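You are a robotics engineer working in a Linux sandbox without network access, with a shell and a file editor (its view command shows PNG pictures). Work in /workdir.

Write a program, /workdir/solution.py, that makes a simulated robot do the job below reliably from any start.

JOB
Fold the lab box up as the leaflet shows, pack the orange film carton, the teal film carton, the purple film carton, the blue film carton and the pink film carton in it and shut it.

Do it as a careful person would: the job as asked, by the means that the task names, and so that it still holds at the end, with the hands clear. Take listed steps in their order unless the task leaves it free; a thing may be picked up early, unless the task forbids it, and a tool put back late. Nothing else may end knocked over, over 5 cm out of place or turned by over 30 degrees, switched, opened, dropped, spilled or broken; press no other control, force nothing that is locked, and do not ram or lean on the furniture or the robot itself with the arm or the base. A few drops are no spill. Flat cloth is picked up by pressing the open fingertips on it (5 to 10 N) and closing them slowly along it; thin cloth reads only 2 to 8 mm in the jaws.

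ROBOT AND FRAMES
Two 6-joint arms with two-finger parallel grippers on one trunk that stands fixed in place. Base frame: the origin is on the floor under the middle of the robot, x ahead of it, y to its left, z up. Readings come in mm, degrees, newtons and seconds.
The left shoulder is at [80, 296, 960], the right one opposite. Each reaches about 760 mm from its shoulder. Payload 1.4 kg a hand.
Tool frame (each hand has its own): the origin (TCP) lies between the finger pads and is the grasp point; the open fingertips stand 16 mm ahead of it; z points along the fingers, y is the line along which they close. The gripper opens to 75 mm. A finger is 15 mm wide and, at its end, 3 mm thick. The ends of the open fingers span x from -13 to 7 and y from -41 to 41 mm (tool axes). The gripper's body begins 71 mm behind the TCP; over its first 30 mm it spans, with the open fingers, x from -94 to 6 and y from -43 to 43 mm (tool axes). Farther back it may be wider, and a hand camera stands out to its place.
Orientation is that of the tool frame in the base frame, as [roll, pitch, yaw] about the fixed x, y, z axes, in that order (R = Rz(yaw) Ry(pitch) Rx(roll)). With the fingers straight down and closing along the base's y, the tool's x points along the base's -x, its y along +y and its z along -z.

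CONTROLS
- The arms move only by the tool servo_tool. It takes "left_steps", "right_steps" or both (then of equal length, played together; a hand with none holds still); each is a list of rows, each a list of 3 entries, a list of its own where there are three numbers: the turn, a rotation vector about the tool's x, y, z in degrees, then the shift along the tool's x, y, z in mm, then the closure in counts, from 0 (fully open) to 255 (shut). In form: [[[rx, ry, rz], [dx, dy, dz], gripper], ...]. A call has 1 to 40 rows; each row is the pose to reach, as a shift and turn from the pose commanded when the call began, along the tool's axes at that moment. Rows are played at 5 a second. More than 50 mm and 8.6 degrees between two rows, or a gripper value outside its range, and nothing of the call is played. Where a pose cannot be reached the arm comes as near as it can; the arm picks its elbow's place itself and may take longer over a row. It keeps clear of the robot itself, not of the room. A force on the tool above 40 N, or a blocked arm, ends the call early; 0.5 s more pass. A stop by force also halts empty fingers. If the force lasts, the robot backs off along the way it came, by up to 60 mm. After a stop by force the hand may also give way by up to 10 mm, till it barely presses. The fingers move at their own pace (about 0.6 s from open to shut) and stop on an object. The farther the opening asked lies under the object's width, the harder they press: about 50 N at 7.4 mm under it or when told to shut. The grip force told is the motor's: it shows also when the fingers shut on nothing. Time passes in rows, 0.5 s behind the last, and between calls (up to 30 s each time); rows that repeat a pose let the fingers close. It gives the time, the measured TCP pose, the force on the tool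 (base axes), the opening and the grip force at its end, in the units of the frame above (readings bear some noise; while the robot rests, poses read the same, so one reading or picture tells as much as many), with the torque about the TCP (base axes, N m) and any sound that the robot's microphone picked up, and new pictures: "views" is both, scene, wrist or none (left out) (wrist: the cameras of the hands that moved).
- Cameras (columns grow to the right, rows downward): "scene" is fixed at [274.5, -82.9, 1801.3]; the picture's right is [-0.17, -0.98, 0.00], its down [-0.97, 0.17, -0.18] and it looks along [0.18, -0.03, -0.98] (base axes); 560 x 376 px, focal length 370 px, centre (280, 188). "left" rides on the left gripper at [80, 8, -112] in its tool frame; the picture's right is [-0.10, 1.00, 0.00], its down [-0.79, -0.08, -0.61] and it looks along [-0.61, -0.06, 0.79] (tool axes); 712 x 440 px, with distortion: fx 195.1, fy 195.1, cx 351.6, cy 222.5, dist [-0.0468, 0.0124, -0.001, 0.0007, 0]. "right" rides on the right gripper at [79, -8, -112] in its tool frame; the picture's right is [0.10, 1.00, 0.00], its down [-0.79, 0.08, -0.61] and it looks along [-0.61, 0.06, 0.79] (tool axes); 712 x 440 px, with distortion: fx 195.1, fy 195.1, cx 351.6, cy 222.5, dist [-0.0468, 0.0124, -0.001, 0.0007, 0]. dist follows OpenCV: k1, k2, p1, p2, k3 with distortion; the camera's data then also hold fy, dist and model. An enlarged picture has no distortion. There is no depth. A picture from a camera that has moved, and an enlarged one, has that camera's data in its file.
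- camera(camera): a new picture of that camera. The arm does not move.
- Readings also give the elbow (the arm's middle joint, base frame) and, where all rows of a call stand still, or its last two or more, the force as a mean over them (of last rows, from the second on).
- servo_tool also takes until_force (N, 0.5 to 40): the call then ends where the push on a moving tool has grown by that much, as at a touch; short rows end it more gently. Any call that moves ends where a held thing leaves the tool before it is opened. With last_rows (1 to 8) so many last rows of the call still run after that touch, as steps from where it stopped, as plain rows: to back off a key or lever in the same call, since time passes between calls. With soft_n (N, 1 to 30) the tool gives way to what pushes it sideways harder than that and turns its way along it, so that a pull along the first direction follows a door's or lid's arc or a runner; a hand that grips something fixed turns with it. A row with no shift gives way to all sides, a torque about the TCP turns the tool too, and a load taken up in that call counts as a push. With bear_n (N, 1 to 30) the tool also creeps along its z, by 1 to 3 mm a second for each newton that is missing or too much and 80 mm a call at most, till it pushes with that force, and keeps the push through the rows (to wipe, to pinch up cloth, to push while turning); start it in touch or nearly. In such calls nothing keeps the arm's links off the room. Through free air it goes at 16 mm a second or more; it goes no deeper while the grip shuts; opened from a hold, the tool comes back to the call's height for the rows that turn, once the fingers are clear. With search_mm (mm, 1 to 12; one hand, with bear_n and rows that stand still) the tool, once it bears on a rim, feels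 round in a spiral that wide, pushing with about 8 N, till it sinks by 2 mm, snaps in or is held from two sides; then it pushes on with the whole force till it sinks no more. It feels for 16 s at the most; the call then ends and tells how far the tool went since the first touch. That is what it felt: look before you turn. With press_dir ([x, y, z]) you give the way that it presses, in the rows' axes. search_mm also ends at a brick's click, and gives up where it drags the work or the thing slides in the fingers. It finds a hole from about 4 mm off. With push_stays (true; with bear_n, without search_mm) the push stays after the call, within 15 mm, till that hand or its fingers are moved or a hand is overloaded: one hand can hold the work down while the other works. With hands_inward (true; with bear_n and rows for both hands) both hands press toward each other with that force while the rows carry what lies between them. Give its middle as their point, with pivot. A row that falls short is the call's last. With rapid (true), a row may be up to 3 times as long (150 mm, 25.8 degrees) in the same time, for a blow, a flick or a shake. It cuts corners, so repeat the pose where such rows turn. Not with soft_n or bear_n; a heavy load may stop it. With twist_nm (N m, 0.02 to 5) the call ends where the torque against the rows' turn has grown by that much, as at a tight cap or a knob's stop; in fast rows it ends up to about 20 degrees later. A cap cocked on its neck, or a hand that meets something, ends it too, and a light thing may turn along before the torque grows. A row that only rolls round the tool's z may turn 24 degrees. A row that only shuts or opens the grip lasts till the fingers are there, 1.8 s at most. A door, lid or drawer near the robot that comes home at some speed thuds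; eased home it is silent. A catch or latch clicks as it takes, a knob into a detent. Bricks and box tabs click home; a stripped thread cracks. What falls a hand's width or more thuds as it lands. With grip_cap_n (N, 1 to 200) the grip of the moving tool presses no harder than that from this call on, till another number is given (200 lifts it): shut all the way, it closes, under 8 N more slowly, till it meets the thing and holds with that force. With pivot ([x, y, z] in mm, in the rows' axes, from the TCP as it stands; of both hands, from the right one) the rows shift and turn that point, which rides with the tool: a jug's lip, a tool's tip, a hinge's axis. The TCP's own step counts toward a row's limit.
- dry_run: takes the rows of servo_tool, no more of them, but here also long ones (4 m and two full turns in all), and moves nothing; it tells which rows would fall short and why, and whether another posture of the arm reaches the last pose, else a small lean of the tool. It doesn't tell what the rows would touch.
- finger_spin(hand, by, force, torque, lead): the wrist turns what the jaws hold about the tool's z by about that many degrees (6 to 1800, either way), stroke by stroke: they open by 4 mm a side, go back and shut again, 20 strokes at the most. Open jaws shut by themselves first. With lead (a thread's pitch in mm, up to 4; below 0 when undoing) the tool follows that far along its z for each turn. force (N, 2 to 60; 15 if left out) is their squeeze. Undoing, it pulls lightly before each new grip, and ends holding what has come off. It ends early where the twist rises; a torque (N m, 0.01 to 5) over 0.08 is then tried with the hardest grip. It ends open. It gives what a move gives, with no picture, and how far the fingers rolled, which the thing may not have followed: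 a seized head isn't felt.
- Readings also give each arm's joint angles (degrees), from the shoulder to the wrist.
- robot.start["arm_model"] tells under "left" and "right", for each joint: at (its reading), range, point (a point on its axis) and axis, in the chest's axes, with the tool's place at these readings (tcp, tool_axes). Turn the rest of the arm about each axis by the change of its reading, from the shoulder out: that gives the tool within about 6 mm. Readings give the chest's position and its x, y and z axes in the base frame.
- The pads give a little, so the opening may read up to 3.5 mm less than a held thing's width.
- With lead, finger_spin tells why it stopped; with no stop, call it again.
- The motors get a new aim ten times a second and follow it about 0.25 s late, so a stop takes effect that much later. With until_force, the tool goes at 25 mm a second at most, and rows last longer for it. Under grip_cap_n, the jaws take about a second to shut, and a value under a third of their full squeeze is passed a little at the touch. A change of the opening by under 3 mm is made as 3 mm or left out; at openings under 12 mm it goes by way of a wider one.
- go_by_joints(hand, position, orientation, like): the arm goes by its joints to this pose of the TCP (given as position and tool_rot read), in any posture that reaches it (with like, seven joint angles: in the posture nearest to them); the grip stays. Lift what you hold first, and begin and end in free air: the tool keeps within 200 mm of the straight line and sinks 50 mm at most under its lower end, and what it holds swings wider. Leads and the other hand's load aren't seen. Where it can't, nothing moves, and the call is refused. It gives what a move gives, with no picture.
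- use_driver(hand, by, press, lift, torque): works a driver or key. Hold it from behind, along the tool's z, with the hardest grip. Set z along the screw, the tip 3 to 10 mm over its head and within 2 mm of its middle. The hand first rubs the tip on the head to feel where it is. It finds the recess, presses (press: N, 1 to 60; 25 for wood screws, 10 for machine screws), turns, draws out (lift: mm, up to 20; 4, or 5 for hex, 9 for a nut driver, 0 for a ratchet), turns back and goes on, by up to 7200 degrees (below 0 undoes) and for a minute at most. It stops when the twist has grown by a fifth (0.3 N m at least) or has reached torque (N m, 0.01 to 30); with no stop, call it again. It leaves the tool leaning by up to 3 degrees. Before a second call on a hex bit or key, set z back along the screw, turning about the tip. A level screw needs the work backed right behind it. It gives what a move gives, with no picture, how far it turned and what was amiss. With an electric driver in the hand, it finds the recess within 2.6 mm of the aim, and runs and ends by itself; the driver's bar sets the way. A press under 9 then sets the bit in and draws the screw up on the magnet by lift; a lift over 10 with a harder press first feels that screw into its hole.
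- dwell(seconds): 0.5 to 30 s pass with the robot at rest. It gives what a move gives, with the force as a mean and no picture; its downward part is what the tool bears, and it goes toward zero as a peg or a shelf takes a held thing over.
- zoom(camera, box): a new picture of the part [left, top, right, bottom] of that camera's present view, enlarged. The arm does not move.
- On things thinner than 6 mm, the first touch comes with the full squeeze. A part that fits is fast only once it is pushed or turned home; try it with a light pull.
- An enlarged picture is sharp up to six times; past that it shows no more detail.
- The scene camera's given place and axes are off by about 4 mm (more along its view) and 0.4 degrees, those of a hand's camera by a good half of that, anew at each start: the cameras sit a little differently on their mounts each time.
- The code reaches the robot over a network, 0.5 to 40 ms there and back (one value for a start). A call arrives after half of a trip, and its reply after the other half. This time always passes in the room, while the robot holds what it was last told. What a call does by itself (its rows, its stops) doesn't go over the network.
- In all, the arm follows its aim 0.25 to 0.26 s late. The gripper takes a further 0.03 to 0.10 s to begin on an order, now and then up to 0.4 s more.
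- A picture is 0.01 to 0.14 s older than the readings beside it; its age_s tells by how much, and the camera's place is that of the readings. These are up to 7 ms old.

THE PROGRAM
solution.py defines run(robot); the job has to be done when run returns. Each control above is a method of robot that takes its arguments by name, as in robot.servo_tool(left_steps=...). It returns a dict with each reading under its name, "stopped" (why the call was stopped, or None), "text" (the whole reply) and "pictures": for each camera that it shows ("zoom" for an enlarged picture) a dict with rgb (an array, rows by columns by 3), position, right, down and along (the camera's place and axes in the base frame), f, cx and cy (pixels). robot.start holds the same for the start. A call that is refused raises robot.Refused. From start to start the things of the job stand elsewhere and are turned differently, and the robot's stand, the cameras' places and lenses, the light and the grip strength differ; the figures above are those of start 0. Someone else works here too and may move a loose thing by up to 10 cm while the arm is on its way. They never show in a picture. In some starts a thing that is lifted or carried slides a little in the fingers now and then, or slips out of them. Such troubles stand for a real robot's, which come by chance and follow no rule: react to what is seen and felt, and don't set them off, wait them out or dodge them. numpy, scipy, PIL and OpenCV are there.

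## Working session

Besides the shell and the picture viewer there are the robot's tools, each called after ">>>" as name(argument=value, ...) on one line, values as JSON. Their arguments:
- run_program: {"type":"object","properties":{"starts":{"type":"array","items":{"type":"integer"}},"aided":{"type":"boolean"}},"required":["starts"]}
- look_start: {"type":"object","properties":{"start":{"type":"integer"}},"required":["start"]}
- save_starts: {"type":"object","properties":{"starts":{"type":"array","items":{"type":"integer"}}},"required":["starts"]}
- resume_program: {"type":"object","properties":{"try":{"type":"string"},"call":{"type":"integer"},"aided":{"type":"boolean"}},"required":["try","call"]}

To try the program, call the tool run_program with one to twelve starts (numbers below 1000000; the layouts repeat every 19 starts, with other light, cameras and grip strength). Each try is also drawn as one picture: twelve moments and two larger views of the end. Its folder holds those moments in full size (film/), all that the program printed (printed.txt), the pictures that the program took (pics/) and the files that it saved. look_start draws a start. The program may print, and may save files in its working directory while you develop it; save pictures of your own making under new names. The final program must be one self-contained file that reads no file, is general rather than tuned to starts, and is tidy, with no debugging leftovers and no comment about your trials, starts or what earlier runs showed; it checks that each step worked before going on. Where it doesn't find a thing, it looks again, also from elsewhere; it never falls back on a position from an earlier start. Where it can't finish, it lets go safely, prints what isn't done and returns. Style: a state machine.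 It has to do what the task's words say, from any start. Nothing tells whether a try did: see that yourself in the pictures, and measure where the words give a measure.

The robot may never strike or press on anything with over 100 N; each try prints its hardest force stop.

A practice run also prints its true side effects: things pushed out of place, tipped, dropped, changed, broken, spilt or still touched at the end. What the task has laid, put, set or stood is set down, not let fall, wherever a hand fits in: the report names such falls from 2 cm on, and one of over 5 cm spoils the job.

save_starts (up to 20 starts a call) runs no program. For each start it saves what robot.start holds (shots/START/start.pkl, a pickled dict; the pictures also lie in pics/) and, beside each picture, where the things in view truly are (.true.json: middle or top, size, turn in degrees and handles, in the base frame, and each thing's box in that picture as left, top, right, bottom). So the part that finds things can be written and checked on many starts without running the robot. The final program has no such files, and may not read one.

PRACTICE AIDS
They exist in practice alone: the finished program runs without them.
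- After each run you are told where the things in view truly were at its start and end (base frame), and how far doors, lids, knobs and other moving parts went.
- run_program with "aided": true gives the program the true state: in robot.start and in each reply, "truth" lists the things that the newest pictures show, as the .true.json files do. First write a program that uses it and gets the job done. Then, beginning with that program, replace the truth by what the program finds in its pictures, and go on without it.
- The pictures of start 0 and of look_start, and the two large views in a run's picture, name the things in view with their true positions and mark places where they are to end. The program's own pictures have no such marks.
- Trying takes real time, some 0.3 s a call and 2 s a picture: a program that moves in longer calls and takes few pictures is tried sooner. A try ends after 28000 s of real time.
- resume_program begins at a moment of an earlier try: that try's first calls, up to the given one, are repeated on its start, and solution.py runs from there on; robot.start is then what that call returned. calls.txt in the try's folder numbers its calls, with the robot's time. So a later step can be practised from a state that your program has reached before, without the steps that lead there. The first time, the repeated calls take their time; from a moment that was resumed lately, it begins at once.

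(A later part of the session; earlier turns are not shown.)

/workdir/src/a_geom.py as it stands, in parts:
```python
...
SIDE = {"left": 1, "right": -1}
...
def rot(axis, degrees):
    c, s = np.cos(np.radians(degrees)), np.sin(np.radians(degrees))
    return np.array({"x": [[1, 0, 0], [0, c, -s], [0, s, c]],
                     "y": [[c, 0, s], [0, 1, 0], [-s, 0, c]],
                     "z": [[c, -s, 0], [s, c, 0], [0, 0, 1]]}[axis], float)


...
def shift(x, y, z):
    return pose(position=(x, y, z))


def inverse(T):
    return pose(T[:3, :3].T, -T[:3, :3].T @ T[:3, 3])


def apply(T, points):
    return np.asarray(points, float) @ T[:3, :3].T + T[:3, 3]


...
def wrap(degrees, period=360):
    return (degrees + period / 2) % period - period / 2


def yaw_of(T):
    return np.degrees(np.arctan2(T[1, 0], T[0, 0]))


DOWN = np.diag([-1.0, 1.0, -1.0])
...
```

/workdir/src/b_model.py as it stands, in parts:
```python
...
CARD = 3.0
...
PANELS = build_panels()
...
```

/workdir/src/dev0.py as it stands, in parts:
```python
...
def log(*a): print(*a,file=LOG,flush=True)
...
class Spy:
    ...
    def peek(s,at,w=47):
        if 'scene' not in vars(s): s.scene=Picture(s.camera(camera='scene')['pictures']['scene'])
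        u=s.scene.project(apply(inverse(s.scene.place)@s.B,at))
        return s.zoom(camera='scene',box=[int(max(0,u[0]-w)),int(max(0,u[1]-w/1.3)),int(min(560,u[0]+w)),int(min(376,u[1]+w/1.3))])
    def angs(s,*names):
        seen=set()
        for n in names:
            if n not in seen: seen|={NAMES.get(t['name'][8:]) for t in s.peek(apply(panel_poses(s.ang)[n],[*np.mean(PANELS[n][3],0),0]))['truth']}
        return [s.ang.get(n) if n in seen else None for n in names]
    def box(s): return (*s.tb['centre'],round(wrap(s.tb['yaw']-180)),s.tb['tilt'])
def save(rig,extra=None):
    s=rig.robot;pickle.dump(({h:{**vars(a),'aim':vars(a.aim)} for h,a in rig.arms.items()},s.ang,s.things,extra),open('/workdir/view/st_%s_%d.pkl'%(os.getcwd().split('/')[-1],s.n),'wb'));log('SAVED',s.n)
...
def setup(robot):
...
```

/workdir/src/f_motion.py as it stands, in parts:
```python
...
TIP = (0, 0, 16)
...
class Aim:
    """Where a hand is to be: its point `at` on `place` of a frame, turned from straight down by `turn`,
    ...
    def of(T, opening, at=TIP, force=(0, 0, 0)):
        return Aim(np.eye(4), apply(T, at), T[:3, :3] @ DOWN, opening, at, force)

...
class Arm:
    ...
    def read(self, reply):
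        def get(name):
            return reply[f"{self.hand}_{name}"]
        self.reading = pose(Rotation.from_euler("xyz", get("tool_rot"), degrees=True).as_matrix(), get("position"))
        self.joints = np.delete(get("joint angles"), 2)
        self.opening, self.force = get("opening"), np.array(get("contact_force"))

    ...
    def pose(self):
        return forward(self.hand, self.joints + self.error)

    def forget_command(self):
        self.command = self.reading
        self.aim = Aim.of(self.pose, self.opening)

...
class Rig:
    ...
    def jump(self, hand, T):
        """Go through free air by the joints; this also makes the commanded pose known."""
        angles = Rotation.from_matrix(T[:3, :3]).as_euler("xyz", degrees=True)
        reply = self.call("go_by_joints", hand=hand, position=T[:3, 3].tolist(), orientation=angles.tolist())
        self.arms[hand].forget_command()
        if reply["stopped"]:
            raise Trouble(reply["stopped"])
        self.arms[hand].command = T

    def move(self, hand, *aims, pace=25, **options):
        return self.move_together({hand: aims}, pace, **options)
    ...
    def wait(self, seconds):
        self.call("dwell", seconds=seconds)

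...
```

```bash
cd /workdir && cp src/k_fold.py src/old/k_fold_v1.py && cp src/e1.py src/old/e1_v1.py && cat > src/k_fold.py <<'EOF'


# ---------------------------------------------------------------- one hand on one flat panel

class PanelGrip:
    """A hand that straddles a flat panel: the inner fingertip by its crease, the outer one at its edge.
    The frame stands on the table under the crease, with x towards the edge. A lean is towards -x."""

    PRESS = 30

    def __init__(self, rig, hand, frame, length, yaw):
        self.rig, self.hand, self.frame, self.length, self.yaw = rig, hand, frame, length, yaw
        self.arm = rig.arms[hand]
        self.inner = -np.sign(np.sin(np.radians(-yaw)))
        self.x, self.z = -8.0, CARD

    def aim(self, lean, opening, press=0, up=0, width=None):
        at = (0, self.inner * ((opening if width is None else width) / 2 + 1.5), TIP[2])
        turn = rot("y", -lean) @ rot("z", self.yaw)
        return Aim(self.frame, (self.x, 0, self.z + up), turn, opening, at, (0, 0, -press))

    def move(self, *aims, **options):
        self.rig.move(self.hand, *aims, **options)

    def span(self, angle):
        return self.length * np.cos(np.radians(angle + 6))

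    def land(self, angle):
        opening, self.x, self.z = self.span(angle) + 16, -8.0, CARD
        self.move(self.aim(-3, opening, up=self.length))
        self.move(self.aim(-3, opening, up=8), self.aim(-3, opening, 4, up=-2), self.aim(-3, opening, 10), pace=8)

    def rock(self, angle, lean):
        """Pinch the panel, which rests at `angle`, and roll over the inner tip, so that the outer one lifts the edge."""
        span, level = self.span(angle), -3 if angle < 5 else -1.5
        self.move(self.aim(level, self.arm.aim.opening, self.PRESS))
        self.x = -5.0
        self.move(*[self.aim(level, span + gap, self.PRESS) for gap in (12, 8, 4.5, 1.2, 1.2)])
        self.rep('first')
        tight = span - (2 if angle < 5 else 3)
        self.move(self.aim(0, span + 1.2, self.PRESS), *[self.aim(0, tight, self.PRESS)] * 2)
        self.rep('tight')
        self.move(self.aim(lean, tight, self.PRESS, width=span), pace=2)
        self.rep('rocked')
        self.rig.wait(5)
        self.rep('held')
        self.move(self.aim(lean, tight + 5, 6), self.aim(lean, span + 12),
                  self.aim(lean, span + 16, up=12), self.aim(0, span + 16, up=12))

    def clasp(self):
        """Shut the fingers on the panel's faces."""
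        steps = np.arange(self.arm.aim.opening - 4, 11, -4)
        self.x = -5.0
        self.move(*[self.aim(-3, opening, 12) for opening in steps])
        self.x = -3.0
        self.move(*[self.aim(-3, 0, 4, width=CARD)] * 3)

    def bend(self, lean, seconds):
        """Hold the clasped panel past upright: a crease keeps only part of its fold."""
        self.move(self.aim(lean, 0, 5, width=CARD), pace=6)
        self.rig.wait(seconds)
EOF
cat > src/x1.py <<'EOF'
def crease(B,name,along=0):
    _,p,ax,_,_=PANELS[name];return B@pose(rot('z',np.degrees(np.arctan2(ax[0],-ax[1]))),[p[0]+along*abs(ax[0]),p[1]+along*abs(ax[1]),0])
def stand_up(rig,h,name,length,yawB,along=0,rock=24,need=29,clasp=True,names=None):
    F=crease(S.B,name,along);g=PanelGrip(rig,h,F,length,wrap(yawB+yaw_of(S.B)-yaw_of(F)));a=g.arm;names=names or [name]
    def rep(t):
        th=S.angs(*names);T=inverse(crease(S.B,name,along))@a.pose
        out.append('%s %s l%.0f o%.1f F%.0f x%.0f'%(t,th,np.degrees(np.arcsin(T[0,2])),a.opening,rig.reply[h+'_grip_force'],apply(T,(0,g.inner*a.opening/2,16))[0]))
    g.rep=rep
    rig.move(h,g.aim(-3,length+20,up=70))
    for k in range(7):
        th=sum(x or 0 for x in S.angs(*names));g.frame=crease(S.B,name,along);g.land(th);out=[]
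        if th>=need: break
        g.rock(th,rock);log(name,k,th,'|',' | '.join(out),S.box())
    log('  rest',th)
    if clasp: g.clasp();log('  clasp',g.arm.opening,S.angs(*names),S.box())
    return g
def let_go(rig,g,name,B1=None):
    if B1 is not None: g.frame=B1@inverse(S.B)@g.frame
    rig.move(g.hand,g.aim(-2,0,up=1,width=3),pace=6);rig.move(g.hand,*[g.aim(-2,28,up=2,width=0)]*3,g.aim(-2,28,up=70,width=0));log('  free',S.angs(name),S.box(),rig.reply['time_s'])
def park(rig,h): rig.move(h,Aim.of(pose(DOWN,[320,300*SIDE[h],920]),40))
EOF
python3 - <<'EOF'
import re
p='/workdir/src/f_motion.py';s=open(p).read()
print(s.count('short = reply["stopped"]'))
EOF
cat > src/e1.py <<'EOF'
exec(open('/workdir/src/x1.py').read())
def run(robot):
    rig=setup(robot);save(rig);W=shift(360,50,740)
    g=stand_up(rig,'left','far side',47.7,-90);g.bend(48,10);log('  bent',S.angs('far side'),S.box());let_go(rig,g,'far side',W);save(rig)
    g=stand_up(rig,'left','near side',47.7,-90)
    g.frame=pose(rot('z',8),[325,60,740])@inverse(S.B)@g.frame;g.bend(46,10);log('  bent',S.angs('near side'),S.box());let_go(rig,g,'near side',W);S.peek((0,0,0),90);save(rig)
EOF
./mk e1
```

```text
1
```

>>> run_program(starts=[5,8,17], aided=true)

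```text
start 5: the program crashed; ended at 123 s after 82 calls; force stops 1, the hardest at 40 N; side effects: lab box is still touched; lab box left side is still touched; picture: runs/036_start5/film.png
truly, at the start (base frame, mm): lab box middle [328.0, 95.0, 741.0], turned 176.0 degrees; orange film carton middle [562.0, 38.0, 754.0], turned 94.0 degrees; lab box inside top [328.0, 93.0, 743.0], turned 176.0 degrees; teal film carton middle [519.0, -58.0, 754.0], turned 64.0 degrees; purple film carton middle [525.0, 155.0, 754.0], turned 114.0 degrees; blue film carton middle [514.0, -151.0, 758.0], turned -91.0 degrees; pink film carton middle [354.0, -290.0, 758.0], turned -5.0 degrees; lab box front wall middle [336.0, 196.0, 741.0], turned to -0.0 degrees (shut 90.0, open 0.0); lab box wall top middle [338.0, 223.0, 741.0], turned to -0.0 degrees (shut 90.0, open 0.0); lab box inner wall middle [340.0, 250.0, 741.0], turned to 0.0 degrees (shut 90.0, open 0.0); lab box left front ear middle [441.0, 190.0, 741.0], turned to -0.0 degrees (shut 90.0, open 0.0); lab box left side middle [434.0, 87.0, 741.0], turned to -0.0 degrees (shut 90.0, open 0.0); lab box right front ear middle [230.0, 205.0, 741.0], turned to -0.0 degrees (shut 90.0, open 0.0); lab box right side middle [223.0, 103.0, 741.0], turned to -0.0 degrees (shut 90.0, open 0.0); lab box lid flap middle [307.0, -191.0, 741.0], turned to 0.0 degrees (shut 90.0, open 0.0); lab box lid middle [314.0, -101.0, 741.0], turned to 0.0 degrees (shut 90.0, open 0.0)
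truly, at the end (base frame, mm): lab box middle [322.0, 94.0, 741.0], turned 176.0 degrees; orange film carton middle [562.0, 38.0, 754.0], turned 94.0 degrees; lab box inside top [322.0, 92.0, 743.0], turned 176.0 degrees; teal film carton middle [519.0, -58.0, 754.0], turned 64.0 degrees; purple film carton middle [525.0, 155.0, 754.0], turned 114.0 degrees; blue film carton middle [514.0, -151.0, 758.0], turned -91.0 degrees; pink film carton middle [354.0, -290.0, 758.0], turned -5.0 degrees; lab box left side middle [418.0, 86.0, 760.0], turned to 51.2 degrees (shut 90.0, open 0.0); lab box left front ear middle [426.0, 189.0, 760.0], turned to -0.0 degrees (shut 90.0, open 0.0); lab box left back ear middle [410.0, -13.0, 760.0], turned to 0.0 degrees (shut 90.0, open 0.0); lab box front wall middle [330.0, 194.0, 742.0], turned to 0.3 degrees (shut 90.0, open 0.0); lab box back wall middle [314.0, -7.0, 742.0], turned to 0.1 degrees (shut 90.0, open 0.0); lab box wall top middle [332.0, 222.0, 742.0], turned to -0.0 degrees (shut 90.0, open 0.0); lab box inner wall middle [334.0, 249.0, 742.0], turned to -0.0 degrees (shut 90.0, open 0.0); lab box left lid wing middle [402.0, -112.0, 742.0], turned to 0.0 degrees (shut 90.0, open 0.0); lab box right side middle [217.0, 102.0, 742.0], turned to 0.0 degrees (shut 90.0, open 0.0)
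truly, parts that move: lab box front wall turns from 90 (shut) to 0 (open) degrees: -0 at the start, -0 to 0.4 on the way, 0.3 at the end; lab box wall top turns from 90 (shut) to 0 (open) degrees: -0 at the start, -0 to -0 on the way, -0 at the end; lab box inner wall turns from 90 (shut) to 0 (open) degrees: 0 at the start, 0 to 0 on the way, -0 at the end; lab box left front ear turns from 90 (shut) to 0 (open) degrees: -0 at the start, -0 to -0 on the way, -0 at the end; lab box left side turns from 90 (shut) to 0 (open) degrees: -0 at the start, -0 to 51.2 on the way, 51.2 at the end; lab box right front ear turns from 90 (shut) to 0 (open) degrees: -0 at the start, -0 to -0 on the way, -0 at the end; lab box right side turns from 90 (shut) to 0 (open) degrees: -0 at the start, -0 to -0 on the way, 0 at the end; lab box lid flap turns from 90 (shut) to 0 (open) degrees: 0 at the start, 0 to 0 on the way, 0 at the end
Traceback (most recent call last):
  File "solution.py", line 594, in run
    g=stand_up(rig,'left','far side',47.7,-90);g.bend(48,10);log('  bent',S.angs('far side'),S.box());let_go(rig,g,'far side',W);save(rig)
  File "<string>", line 13, in stand_up
  File "solution.py", line 471, in rock
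    self.move(self.aim(lean, tight, self.PRESS, width=span), pace=2)
    ~~~~~~~~~^^^^^^^^^^^^^^^^^^^^^^^^^^^^^^^^^^^^^^^^^^^^^^^^^^^^^^^
  File "solution.py", line 451, in move
    self.rig.move(self.hand, *aims, **options)
    ~~~~~~~~~~~~~^^^^^^^^^^^^^^^^^^^^^^^^^^^^^
  File "solution.py", line 385, in move
    return self.move_together({hand: aims}, pace, **options)
           ~~~~~~~~~~~~~~~~~~^^^^^^^^^^^^^^^^^^^^^^^^^^^^^^^
  File "solution.py", line 404, in move_together
    self.play(rows[first:first + 40], options)
    ~~~~~~~~~^^^^^^^^^^^^^^^^^^^^^^^^^^^^^^^^^
  File "solution.py", line 422, in play
    raise Trouble(short)
<run_path>.Trouble: stopped in row 20 (left hand): the force on the tool passed its limit at 40 N (the readings are from after the stop); the commanded pose is now the measured one

start 8: the program crashed; ended at 119 s after 82 calls; force stops 0; side effects: lab box is still touched; lab box left side is still touched; picture: runs/036_start8/film.png
truly, at the start (base frame, mm): lab box middle [332.0, 26.0, 741.0], turned 173.0 degrees; orange film carton middle [370.0, 309.0, 754.0], turned 34.0 degrees; lab box inside top [331.0, 25.0, 743.0], turned 173.0 degrees; teal film carton middle [511.0, 356.0, 754.0], turned -177.0 degrees; purple film carton middle [538.0, 54.0, 754.0], turned -69.0 degrees; blue film carton middle [502.0, -155.0, 758.0], turned -170.0 degrees; pink film carton middle [510.0, -221.0, 758.0], turned 180.0 degrees; lab box wall top middle [348.0, 154.0, 741.0], turned to -0.0 degrees (shut 90.0, open 0.0); lab box front wall middle [345.0, 126.0, 741.0], turned to -0.0 degrees (shut 90.0, open 0.0); lab box right front ear middle [240.0, 142.0, 741.0], turned to -0.0 degrees (shut 90.0, open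 0.0); lab box inner wall middle [352.0, 180.0, 741.0], turned to 0.0 degrees (shut 90.0, open 0.0); lab box right side middle [227.0, 40.0, 741.0], turned to -0.0 degrees (shut 90.0, open 0.0); lab box left front ear middle [449.0, 115.0, 741.0], turned to -0.0 degrees (shut 90.0, open 0.0); lab box lid flap middle [295.0, -258.0, 741.0], turned to 0.0 degrees (shut 90.0, open 0.0); lab box left side middle [436.0, 13.0, 741.0], turned to -0.0 degrees (shut 90.0, open 0.0); lab box back wall middle [319.0, -73.0, 741.0], turned to -0.0 degrees (shut 90.0, open 0.0)
truly, at the end (base frame, mm): lab box middle [327.0, 25.0, 741.0], turned 172.0 degrees; orange film carton middle [370.0, 309.0, 754.0], turned 34.0 degrees; lab box inside top [327.0, 23.0, 743.0], turned 172.0 degrees; teal film carton middle [511.0, 356.0, 754.0], turned -177.0 degrees; purple film carton middle [538.0, 54.0, 754.0], turned -69.0 degrees; blue film carton middle [502.0, -155.0, 758.0], turned -170.0 degrees; pink film carton middle [510.0, -221.0, 758.0], turned 180.0 degrees; lab box left side middle [425.0, 11.0, 758.0], turned to 42.1 degrees (shut 90.0, open 0.0); lab box left front ear middle [439.0, 112.0, 758.0], turned to -0.0 degrees (shut 90.0, open 0.0); lab box left back ear middle [411.0, -88.0, 758.0], turned to 0.1 degrees (shut 90.0, open 0.0); lab box front wall middle [341.0, 124.0, 742.0], turned to 0.4 degrees (shut 90.0, open 0.0); lab box back wall middle [313.0, -75.0, 742.0], turned to 0.1 degrees (shut 90.0, open 0.0); lab box wall top middle [345.0, 152.0, 742.0], turned to -0.0 degrees (shut 90.0, open 0.0); lab box inner wall middle [348.0, 178.0, 742.0], turned to -0.0 degrees (shut 90.0, open 0.0); lab box lid flap middle [287.0, -260.0, 742.0], turned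 to 0.0 degrees (shut 90.0, open 0.0); lab box left lid wing middle [394.0, -186.0, 742.0], turned to 0.0 degrees (shut 90.0, open 0.0)
truly, parts that move: lab box wall top turns from 90 (shut) to 0 (open) degrees: -0 at the start, -0 to -0 on the way, -0 at the end; lab box front wall turns from 90 (shut) to 0 (open) degrees: -0 at the start, -0 to 0.5 on the way, 0.4 at the end; lab box right front ear turns from 90 (shut) to 0 (open) degrees: -0 at the start, -0 to -0 on the way, -0 at the end; lab box inner wall turns from 90 (shut) to 0 (open) degrees: 0 at the start, 0 to 0 on the way, -0 at the end; lab box right side turns from 90 (shut) to 0 (open) degrees: -0 at the start, -0 to -0 on the way, 0 at the end; lab box left front ear turns from 90 (shut) to 0 (open) degrees: -0 at the start, -0 to -0 on the way, -0 at the end; lab box lid flap turns from 90 (shut) to 0 (open) degrees: 0 at the start, 0 to 0 on the way, 0 at the end; lab box left side turns from 90 (shut) to 0 (open) degrees: -0 at the start, -0 to 49.7 on the way, 42.1 at the end
Traceback (most recent call last):
  File "solution.py", line 594, in run
    g=stand_up(rig,'left','far side',47.7,-90);g.bend(48,10);log('  bent',S.angs('far side'),S.box());let_go(rig,g,'far side',W);save(rig)
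  File "<string>", line 13, in stand_up
  File "solution.py", line 471, in rock
    self.move(self.aim(lean, tight, self.PRESS, width=span), pace=2)
    ~~~~~~~~~^^^^^^^^^^^^^^^^^^^^^^^^^^^^^^^^^^^^^^^^^^^^^^^^^^^^^^^
  File "solution.py", line 451, in move
    self.rig.move(self.hand, *aims, **options)
    ~~~~~~~~~~~~~^^^^^^^^^^^^^^^^^^^^^^^^^^^^^
  File "solution.py", line 385, in move
    return self.move_together({hand: aims}, pace, **options)
           ~~~~~~~~~~~~~~~~~~^^^^^^^^^^^^^^^^^^^^^^^^^^^^^^^
  File "solution.py", line 404, in move_together
    self.play(rows[first:first + 40], options)
    ~~~~~~~~~^^^^^^^^^^^^^^^^^^^^^^^^^^^^^^^^^
  File "solution.py", line 422, in play
    raise Trouble(short)
<run_path>.Trouble: stopped in row 5 (left hand): the held thing left the tool; the commanded pose is now the measured one

start 17: the program crashed; ended at 35 s after 28 calls; force stops 1, the hardest at 40 N; side effects: lab box is still touched; lab box left side is still touched; picture: runs/036_start17/film.png
truly, at the start (base frame, mm): lab box middle [349.0, 66.0, 741.0], turned -173.0 degrees; orange film carton middle [577.0, 151.0, 754.0], turned -70.0 degrees; lab box inside top [349.0, 64.0, 743.0], turned -173.0 degrees; teal film carton middle [582.0, 30.0, 754.0], turned -98.0 degrees; purple film carton middle [520.0, 50.0, 754.0], turned -84.0 degrees; blue film carton middle [550.0, -120.0, 758.0], turned -85.0 degrees; pink film carton middle [518.0, -232.0, 758.0], turned 179.0 degrees; lab box front wall middle [337.0, 166.0, 741.0], turned to -0.0 degrees (shut 90.0, open 0.0); lab box wall top middle [333.0, 193.0, 741.0], turned to -0.0 degrees (shut 90.0, open 0.0); lab box right front ear middle [232.0, 155.0, 741.0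], turned to -0.0 degrees (shut 90.0, open 0.0); lab box right side middle [244.0, 53.0, 741.0], turned to -0.0 degrees (shut 90.0, open 0.0); lab box inner wall middle [330.0, 220.0, 741.0], turned to 0.0 degrees (shut 90.0, open 0.0); lab box left front ear middle [441.0, 181.0, 741.0], turned to -0.0 degrees (shut 90.0, open 0.0); lab box left side middle [454.0, 79.0, 741.0], turned to -0.0 degrees (shut 90.0, open 0.0); lab box back wall middle [362.0, -34.0, 741.0], turned to -0.0 degrees (shut 90.0, open 0.0); lab box right back ear middle [257.0, -46.0, 741.0], turned to 0.0 degrees (shut 90.0, open 0.0)
truly, at the end (base frame, mm): lab box middle [352.0, 66.0, 741.0], turned -173.0 degrees; orange film carton middle [577.0, 151.0, 754.0], turned -70.0 degrees; lab box inside top [352.0, 65.0, 743.0], turned -173.0 degrees; teal film carton middle [582.0, 30.0, 754.0], turned -98.0 degrees; purple film carton middle [520.0, 50.0, 754.0], turned -84.0 degrees; blue film carton middle [550.0, -120.0, 758.0], turned -85.0 degrees; pink film carton middle [518.0, -232.0, 758.0], turned 179.0 degrees; lab box left side middle [457.0, 79.0, 741.0], turned to 0.0 degrees (shut 90.0, open 0.0); lab box left back ear middle [469.0, -21.0, 742.0], turned to 0.0 degrees (shut 90.0, open 0.0); lab box left front ear middle [445.0, 180.0, 742.0], turned to 0.0 degrees (shut 90.0, open 0.0); lab box front wall middle [340.0, 166.0, 742.0], turned to 0.5 degrees (shut 90.0, open 0.0); lab box back wall middle [364.0, -34.0, 742.0], turned to 0.1 degrees (shut 90.0, open 0.0); lab box wall top middle [337.0, 194.0, 742.0], turned to -0.0 degrees (shut 90.0, open 0.0); lab box inner wall middle [334.0, 220.0, 742.0], turned to -0.0 degrees (shut 90.0, open 0.0); lab box left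 lid wing middle [470.0, -120.0, 742.0], turned to 0.0 degrees (shut 90.0, open 0.0); lab box lid flap middle [386.0, -219.0, 742.0], turned to 0.0 degrees (shut 90.0, open 0.0)
truly, parts that move: lab box front wall turns from 90 (shut) to 0 (open) degrees: -0 at the start, -0 to 0.5 on the way, 0.5 at the end; lab box wall top turns from 90 (shut) to 0 (open) degrees: -0 at the start, -0 to -0 on the way, -0 at the end; lab box right front ear turns from 90 (shut) to 0 (open) degrees: -0 at the start, -0 to -0 on the way, -0 at the end; lab box right side turns from 90 (shut) to 0 (open) degrees: -0 at the start, -0 to -0 on the way, -0 at the end; lab box inner wall turns from 90 (shut) to 0 (open) degrees: 0 at the start, 0 to 0 on the way, -0 at the end; lab box left front ear turns from 90 (shut) to 0 (open) degrees: -0 at the start, -0 to -0 on the way, 0 at the end; lab box left side turns from 90 (shut) to 0 (open) degrees: -0 at the start, -0 to 1.1 on the way, 0 at the end; lab box back wall turns from 90 (shut) to 0 (open) degrees: -0 at the start, -0 to 0.1 on the way, 0.1 at the end
Traceback (most recent call last):
  File "solution.py", line 594, in run
    g=stand_up(rig,'left','far side',47.7,-90);g.bend(48,10);log('  bent',S.angs('far side'),S.box());let_go(rig,g,'far side',W);save(rig)
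  File "<string>", line 13, in stand_up
  File "solution.py", line 469, in rock
    self.move(self.aim(0, span + 1.2, self.PRESS), *[self.aim(0, tight, self.PRESS)] * 2)
    ~~~~~~~~~^^^^^^^^^^^^^^^^^^^^^^^^^^^^^^^^^^^^^^^^^^^^^^^^^^^^^^^^^^^^^^^^^^^^^^^^^^^^
  File "solution.py", line 451, in move
    self.rig.move(self.hand, *aims, **options)
    ~~~~~~~~~~~~~^^^^^^^^^^^^^^^^^^^^^^^^^^^^^
  File "solution.py", line 385, in move
    return self.move_together({hand: aims}, pace, **options)
           ~~~~~~~~~~~~~~~~~~^^^^^^^^^^^^^^^^^^^^^^^^^^^^^^^
  File "solution.py", line 404, in move_together
    self.play(rows[first:first + 40], options)
    ~~~~~~~~~^^^^^^^^^^^^^^^^^^^^^^^^^^^^^^^^^
  File "solution.py", line 422, in play
    raise Trouble(short)
<run_path>.Trouble: stopped in row 3 (left hand): the force on the tool passed its limit at 40 N (the readings are from after the stop); the commanded pose is now the measured one
```

```bash
cd /workdir && ./lg
```

```text
== runs/036_start17
calib left [-0.4  0.9 -1.1  1.4 -0.  -1.9] 0.8051848334866913
calib right [-0.3  2.3 -3.3  3.2  1.5 -1.9] 1.1380551939841437
SAVED 20
TEXT 28 stops so far: 1, the hardest at 40 N
TEXT 28 stopped in row 3 (left hand): the force on the tool passed its limit at 40 N (the readings are from after the stop); the commanded pose is now the measured one
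== runs/036_start5
calib left [ 0.3 -0.4  0.7 -0.6  1.3  1. ] 0.8312398212155897
calib right [-0.9  1.6 -1.9  2.5  0.1  1. ] 0.9842980045597924
SAVED 20
far side 0 0 | first [0.9] l-2 o51.8 F15 x-8 | tight [4.1] l1 o44.0 F11 x-1 | rocked [2.2] l24 o44.8 F0 x-6 | held [2.2] l24 o44.8 F0 x-6 (325.0, 95.0, 742.0, -4, 0)
far side 1 4.3 | first [9.0] l-2 o50.3 F13 x-6 | tight [12.2] l1 o47.4 F10 x-5 | rocked [35.6] l23 o46.2 F5 x-9 | held [35.6] l23 o46.2 F4 x-9 (327.0, 95.0, 742.0, -4, 0)
far side 2 16.0 | first [17.9] l-1 o46.6 F7 x-4 | tight [20.0] l1 o44.4 F20 x-4 | rocked [42.5] l22 o43.3 F12 x-8 | held [42.6] l22 o43.3 F13 x-7 (325.0, 94.0, 742.0, -4, 0)
far side 3 20.8 | first [23.1] l-2 o44.8 F7 x-5 | tight [25.2] l0 o42.5 F15 x-3 | rocked [48.8] l22 o41.4 F11 x-8 | held [48.8] l22 o41.4 F12 x-8 (323.0, 94.0, 742.0, -4, 0)
TEXT 82 stops so far: 1, the hardest at 40 N
TEXT 82 stopped in row 20 (left hand): the force on the tool passed its limit at 40 N (the readings are from after the stop); the commanded pose is now the measured one
== runs/036_start8
calib left [ 0.7 -0.6  1.  -1.2  1.8  2.9] 0.8131161761476439
calib right [-0.3 -0.1  1.  -0.9  0.  -0.9] 0.7708308031673913
SAVED 20
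far side 0 0 | first [1.5] l-2 o51.1 F16 x-7 | tight [3.1] l1 o46.5 F8 x-4 | rocked [5.4] l23 o44.2 F0 x-8 | held [5.4] l23 o44.2 F0 x-8 (332.0, 26.0, 742.0, -8, 0)
far side 1 5.4 | first [10.5] l-1 o50.6 F14 x-7 | tight [12.0] l1 o45.5 F12 x-2 | rocked [34.9] l22 o44.9 F8 x-8 | held [35.0] l23 o44.9 F8 x-7 (331.0, 26.0, 742.0, -8, 0)
far side 2 15.5 | first [17.6] l-2 o48.3 F15 x-6 | tight [20.8] l1 o43.5 F13 x-2 | rocked [43.3] l22 o43.2 F12 x-8 | held [43.4] l22 o43.2 F12 x-7 (329.0, 25.0, 742.0, -8, 0)
far side 3 21.2 | first [23.7] l-1 o45.5 F11 x-6 | tight [26.8] l0 o41.4 F12 x-4 | rocked [49.5] l22 o41.4 F12 x-8 | held [49.7] l22 o41.4 F12 x-8 (328.0, 25.0, 742.0, -8, 0)
TEXT 82 stopped in row 5 (left hand): the held thing left the tool; the commanded pose is now the measured one
```

```bash
cd /workdir && python3 - <<'EOF'
p='/workdir/src/k_fold.py';s=open(p).read()
a=s.index('    def rock(');b=s.index('    def bend(')
s=s[:a]+'''    def rock(self, angle, most):
        """Pinch the panel, which rests at `angle`, and roll over the inner tip, so that the outer one lifts the edge."""
        span, lean = self.span(angle), -3 if angle < 5 else -1.5
        opening = span + 1
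        self.move(self.aim(lean, self.arm.aim.opening, self.PRESS))
        self.x = -6.0
        try:
            self.move(*[self.aim(lean, opening + gap, self.PRESS) for gap in (10.5, 7, 3.5, 0, 0)])
            self.rep('first')
            if self.arm.grip < 10:
                opening -= 3.2
                self.move(*[self.aim(lean + 1, opening, self.PRESS)] * 2)
                self.rep('tight')
            for lean in np.linspace(most, 18, 1 if angle < 3 else 3)[::-1] if angle >= 3 else (15, 23):
                self.move(self.aim(lean, opening, self.PRESS, width=span), pace=2.4)
                self.rep('rocked')
                self.rig.wait(5)
                if self.arm.grip < 6.5:
                    break
            self.move(self.aim(lean, opening + 5, 6))
        except Trouble:
            lean = np.degrees(np.arcsin((inverse(self.frame) @ self.arm.pose)[0, 2]))
        self.move(self.aim(lean, span + 12), self.aim(lean, span + 16, up=12), self.aim(0, span + 16, up=12))

    def clasp(self):
        """Shut the fingers on the panel's faces."""
        self.x = -4.0
        for _ in range(4):
            try:
                self.move(*[self.aim(-3, opening, 12) for opening in np.arange(self.arm.aim.opening - 4, 11, -4)],
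                          *[self.aim(-3, 0, 4, width=CARD)] * 3)
                break
            except Trouble:
                continue

'''+s[b:]
s=s.replace('PRESS = 30','PRESS = 25').replace('''        self.move(self.aim(-3, opening, up=self.length))
''','''        self.move(self.aim(-3, opening, up=self.length))
        self.rig.recover(self.hand)
''')
open(p,'w').write(s)
p='/workdir/src/f_motion.py';s=open(p).read()
s=s.replace('''self.opening, self.force = get("opening"), np.array(get("contact_force"))''','''self.opening, self.grip, self.force = get("opening"), get("grip_force"), np.array(get("contact_force"))''')
s=s.replace('''        self.command = self.reading
''','''        self.command, self.in_step = self.reading, False
''')
s=s.replace('''        self.arms[hand].command = T

''','''        self.arms[hand].command, self.arms[hand].in_step = T, True

    def recover(self, hand):
        """After a stop the commanded pose is known only roughly. In free air, set it anew."""
        arm = self.arms[hand]
        if not arm.in_step:
            aim = arm.aim
            self.jump(hand, arm.command)
            arm.aim = aim

''')
open(p,'w').write(s)
EOF
cat > mk <<'EOF'
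#!/bin/bash
cd /workdir; cat src/[a-z]_*.py src/dev0.py src/dev1.py src/$1.py > solution.py
cat >> solution.py <<'E'
_run=run
def run(robot):
    import traceback
    try: _run(robot)
    except Exception as e: log('CRASH',repr(e)[:300],[(f.name,f.lineno) for f in traceback.extract_tb(e.__traceback__)][1:])
E
EOF
./mk e1
```

```text
(no output)
```

>>> run_program(starts=[5,8,17], aided=true)

```text
start 5: the program ran to its end; ended at 361 s after 212 calls; force stops 1, the hardest at 40 N; side effects: none; picture: runs/037_start5/film.png
truly, at the start (base frame, mm): lab box middle [328.0, 95.0, 741.0], turned 176.0 degrees; orange film carton middle [562.0, 38.0, 754.0], turned 94.0 degrees; lab box inside top [328.0, 93.0, 743.0], turned 176.0 degrees; teal film carton middle [519.0, -58.0, 754.0], turned 64.0 degrees; purple film carton middle [525.0, 155.0, 754.0], turned 114.0 degrees; blue film carton middle [514.0, -151.0, 758.0], turned -91.0 degrees; pink film carton middle [354.0, -290.0, 758.0], turned -5.0 degrees; lab box front wall middle [336.0, 196.0, 741.0], turned to -0.0 degrees (shut 90.0, open 0.0); lab box wall top middle [338.0, 223.0, 741.0], turned to -0.0 degrees (shut 90.0, open 0.0); lab box inner wall middle [340.0, 250.0, 741.0], turned to 0.0 degrees (shut 90.0, open 0.0); lab box left front ear middle [441.0, 190.0, 741.0], turned to -0.0 degrees (shut 90.0, open 0.0); lab box left side middle [434.0, 87.0, 741.0], turned to -0.0 degrees (shut 90.0, open 0.0); lab box right front ear middle [230.0, 205.0, 741.0], turned to -0.0 degrees (shut 90.0, open 0.0); lab box right side middle [223.0, 103.0, 741.0], turned to -0.0 degrees (shut 90.0, open 0.0); lab box lid flap middle [307.0, -191.0, 741.0], turned to 0.0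 degrees (shut 90.0, open 0.0); lab box lid middle [314.0, -101.0, 741.0], turned to 0.0 degrees (shut 90.0, open 0.0)
truly, at the end (base frame, mm): lab box middle [328.0, 55.0, 742.0], turned -174.0 degrees; orange film carton middle [562.0, 38.0, 754.0], turned 94.0 degrees; lab box inside top [328.0, 53.0, 743.0], turned -174.0 degrees; teal film carton middle [519.0, -58.0, 754.0], turned 64.0 degrees; purple film carton middle [525.0, 155.0, 754.0], turned 114.0 degrees; blue film carton middle [528.0, -149.0, 758.0], turned -85.0 degrees; pink film carton middle [354.0, -290.0, 758.0], turned -5.0 degrees; lab box right side middle [239.0, 46.0, 764.0], turned to 71.1 degrees (shut 90.0, open 0.0); lab box right front ear middle [229.0, 148.0, 764.0], turned to 0.3 degrees (shut 90.0, open 0.0); lab box right back ear middle [249.0, -54.0, 764.0], turned to -0.0 degrees (shut 90.0, open 0.0); lab box front wall middle [318.0, 155.0, 742.0], turned to 0.3 degrees (shut 90.0, open 0.0); lab box back wall middle [338.0, -45.0, 742.0], turned to -0.0 degrees (shut 90.0, open 0.0); lab box wall top middle [315.0, 182.0, 742.0], turned to 0.0 degrees (shut 90.0, open 0.0); lab box left side middle [413.0, 63.0, 765.0], turned to 78.8 degrees (shut 90.0, open 0.0); lab box lid flap middle [356.0, -231.0, 742.0], turned to 0.0 degrees (shut 90.0, open 0.0); lab box inner wall middle [312.0, 209.0, 742.0], turned to -0.0 degrees (shut 90.0, open 0.0)
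truly, parts that move: lab box front wall turns from 90 (shut) to 0 (open) degrees: -0 at the start, -0 to 1.6 on the way, 0.3 at the end; lab box wall top turns from 90 (shut) to 0 (open) degrees: -0 at the start, -0 to -0 on the way, 0 at the end; lab box inner wall turns from 90 (shut) to 0 (open) degrees: 0 at the start, 0 to 0 on the way, -0 at the end; lab box left front ear turns from 90 (shut) to 0 (open) degrees: -0 at the start, -0.5 to -0 on the way, -0.5 at the end; lab box left side turns from 90 (shut) to 0 (open) degrees: -0 at the start, -0 to 134.3 on the way, 78.8 at the end; lab box right front ear turns from 90 (shut) to 0 (open) degrees: -0 at the start, -0 to 1.3 on the way, 0.3 at the end; lab box right side turns from 90 (shut) to 0 (open) degrees: -0 at the start, -0 to 121.2 on the way, 71.1 at the end; lab box lid flap turns from 90 (shut) to 0 (open) degrees: 0 at the start, 0 to 0 on the way, 0 at the end

start 8: the program ran to its end; ended at 371 s after 216 calls; force stops 0; side effects: none; picture: runs/037_start8/film.png
truly, at the start (base frame, mm): lab box middle [332.0, 26.0, 741.0], turned 173.0 degrees; orange film carton middle [370.0, 309.0, 754.0], turned 34.0 degrees; lab box inside top [331.0, 25.0, 743.0], turned 173.0 degrees; teal film carton middle [511.0, 356.0, 754.0], turned -177.0 degrees; purple film carton middle [538.0, 54.0, 754.0], turned -69.0 degrees; blue film carton middle [502.0, -155.0, 758.0], turned -170.0 degrees; pink film carton middle [510.0, -221.0, 758.0], turned 180.0 degrees; lab box wall top middle [348.0, 154.0, 741.0], turned to -0.0 degrees (shut 90.0, open 0.0); lab box front wall middle [345.0, 126.0, 741.0], turned to -0.0 degrees (shut 90.0, open 0.0); lab box right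 front ear middle [240.0, 142.0, 741.0], turned to -0.0 degrees (shut 90.0, open 0.0); lab box inner wall middle [352.0, 180.0, 741.0], turned to 0.0 degrees (shut 90.0, open 0.0); lab box right side middle [227.0, 40.0, 741.0], turned to -0.0 degrees (shut 90.0, open 0.0); lab box left front ear middle [449.0, 115.0, 741.0], turned to -0.0 degrees (shut 90.0, open 0.0); lab box lid flap middle [295.0, -258.0, 741.0], turned to 0.0 degrees (shut 90.0, open 0.0); lab box left side middle [436.0, 13.0, 741.0], turned to -0.0 degrees (shut 90.0, open 0.0); lab box back wall middle [319.0, -73.0, 741.0], turned to -0.0 degrees (shut 90.0, open 0.0)
truly, at the end (base frame, mm): lab box middle [369.0, 45.0, 742.0], turned 178.0 degrees; orange film carton middle [370.0, 309.0, 754.0], turned 34.0 degrees; lab box inside top [369.0, 43.0, 743.0], turned 178.0 degrees; teal film carton middle [511.0, 356.0, 754.0], turned -177.0 degrees; purple film carton middle [538.0, 54.0, 754.0], turned -69.0 degrees; blue film carton middle [523.0, -150.0, 758.0], turned -178.0 degrees; pink film carton middle [510.0, -221.0, 758.0], turned 180.0 degrees; lab box right side middle [284.0, 48.0, 765.0], turned to 80.5 degrees (shut 90.0, open 0.0); lab box right front ear middle [287.0, 150.0, 765.0], turned to -1.3 degrees (shut 90.0, open 0.0); lab box right back ear middle [280.0, -52.0, 765.0], turned to -1.3 degrees (shut 90.0, open 0.0); lab box front wall middle [373.0, 145.0, 742.0], turned to -0.0 degrees (shut 90.0, open 0.0); lab box back wall middle [366.0, -56.0, 742.0], turned to -0.0 degrees (shut 90.0, open 0.0); lab box wall top middle [374.0, 173.0, 742.0], turned to 0.1 degrees (shut 90.0, open 0.0); lab box left side middle [455.0, 42.0, 765.0], turned to 79.0 degrees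 (shut 90.0, open 0.0); lab box inner wall middle [375.0, 200.0, 742.0], turned to 0.0 degrees (shut 90.0, open 0.0); lab box lid flap middle [359.0, -242.0, 742.0], turned to 0.2 degrees (shut 90.0, open 0.0)
truly, parts that move: lab box wall top turns from 90 (shut) to 0 (open) degrees: -0 at the start, -0.1 to 0.2 on the way, 0.1 at the end; lab box front wall turns from 90 (shut) to 0 (open) degrees: -0 at the start, -0 to 2.2 on the way, -0 at the end; lab box right front ear turns from 90 (shut) to 0 (open) degrees: -0 at the start, -1.9 to 1.2 on the way, -1.3 at the end; lab box inner wall turns from 90 (shut) to 0 (open) degrees: 0 at the start, 0 to 0 on the way, 0 at the end; lab box right side turns from 90 (shut) to 0 (open) degrees: -0 at the start, -0 to 135.9 on the way, 80.5 at the end; lab box left front ear turns from 90 (shut) to 0 (open) degrees: -0 at the start, -0.6 to -0 on the way, 0 at the end; lab box lid flap turns from 90 (shut) to 0 (open) degrees: 0 at the start, 0 to 0.2 on the way, 0.2 at the end; lab box left side turns from 90 (shut) to 0 (open) degrees: -0 at the start, -0 to 134.5 on the way, 79 at the end

start 17: the program ran to its end; ended at 351 s after 202 calls; force stops 1, the hardest at 120 N; side effects: lab box right side is still touched; picture: runs/037_start17/film.png
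truly, at the start (base frame, mm): lab box middle [349.0, 66.0, 741.0], turned -173.0 degrees; orange film carton middle [577.0, 151.0, 754.0], turned -70.0 degrees; lab box inside top [349.0, 64.0, 743.0], turned -173.0 degrees; teal film carton middle [582.0, 30.0, 754.0], turned -98.0 degrees; purple film carton middle [520.0, 50.0, 754.0], turned -84.0 degrees; blue film carton middle [550.0, -120.0, 758.0], turned -85.0 degrees; pink film carton middle [518.0, -232.0, 758.0], turned 179.0 degrees; lab box front wall middle [337.0, 166.0, 741.0], turned to -0.0 degrees (shut 90.0, open 0.0); lab box wall top middle [333.0, 193.0, 741.0], turned to -0.0 degrees (shut 90.0, open 0.0); lab box right front ear middle [232.0, 155.0, 741.0], turned to -0.0 degrees (shut 90.0, open 0.0); lab box right side middle [244.0, 53.0, 741.0], turned to -0.0 degrees (shut 90.0, open 0.0); lab box inner wall middle [330.0, 220.0, 741.0], turned to 0.0 degrees (shut 90.0, open 0.0); lab box left front ear middle [441.0, 181.0, 741.0], turned to -0.0 degrees (shut 90.0, open 0.0); lab box left side middle [454.0, 79.0, 741.0], turned to -0.0 degrees (shut 90.0, open 0.0); lab box back wall middle [362.0, -34.0, 741.0], turned to -0.0 degrees (shut 90.0, open 0.0); lab box right back ear middle [257.0, -46.0, 741.0], turned to 0.0 degrees (shut 90.0, open 0.0)
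truly, at the end (base frame, mm): lab box middle [396.0, 61.0, 761.0], turned -177.0 degrees; orange film carton middle [577.0, 151.0, 754.0], turned -70.0 degrees; lab box inside top [396.0, 59.0, 762.0], turned -177.0 degrees; teal film carton middle [582.0, 30.0, 754.0], turned -98.0 degrees; purple film carton middle [547.0, 74.0, 754.0], turned -90.0 degrees; blue film carton middle [550.0, -120.0, 758.0], turned -85.0 degrees; pink film carton middle [518.0, -232.0, 758.0], turned 179.0 degrees; lab box right side middle [293.0, 56.0, 742.0], turned to 13.1 degrees (shut 90.0, open 0.0); lab box right front ear middle [288.0, 158.0, 742.0], turned to 1.0 degrees (shut 90.0, open 0.0); lab box right back ear middle [298.0, -45.0, 742.0], turned to 1.3 degrees (shut 90.0, open 0.0); lab box front wall middle [391.0, 162.0, 761.0], turned to 0.4 degrees (shut 90.0, open 0.0); lab box back wall middle [401.0, -40.0, 762.0], turned to 3.6 degrees (shut 90.0, open 0.0); lab box wall top middle [389.0, 189.0, 761.0], turned to -0.1 degrees (shut 90.0, open 0.0); lab box lid flap middle [407.0, -225.0, 776.0], turned to 0.0 degrees (shut 90.0, open 0.0); lab box inner wall middle [388.0, 216.0, 761.0], turned to -0.0 degrees (shut 90.0, open 0.0); lab box right lid wing middle [312.0, -143.0, 748.0], turned to 1.4 degrees (shut 90.0, open 0.0)
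truly, parts that move: lab box front wall turns from 90 (shut) to 0 (open) degrees: -0 at the start, -0 to 1.7 on the way, 0.4 at the end; lab box wall top turns from 90 (shut) to 0 (open) degrees: -0 at the start, -0.1 to -0 on the way, -0.1 at the end; lab box right front ear turns from 90 (shut) to 0 (open) degrees: -0 at the start, -0 to 1 on the way, 1 at the end; lab box right side turns from 90 (shut) to 0 (open) degrees: -0 at the start, -0 to 47.5 on the way, 13.1 at the end; lab box inner wall turns from 90 (shut) to 0 (open) degrees: 0 at the start, 0 to 0 on the way, -0 at the end; lab box left front ear turns from 90 (shut) to 0 (open) degrees: -0 at the start, -0 to 1.3 on the way, 1.2 at the end; lab box left side turns from 90 (shut) to 0 (open) degrees: -0 at the start, -0 to 46.1 on the way, 18.5 at the end; lab box back wall turns from 90 (shut) to 0 (open) degrees: -0 at the start, -0 to 3.6 on the way, 3.6 at the end
```

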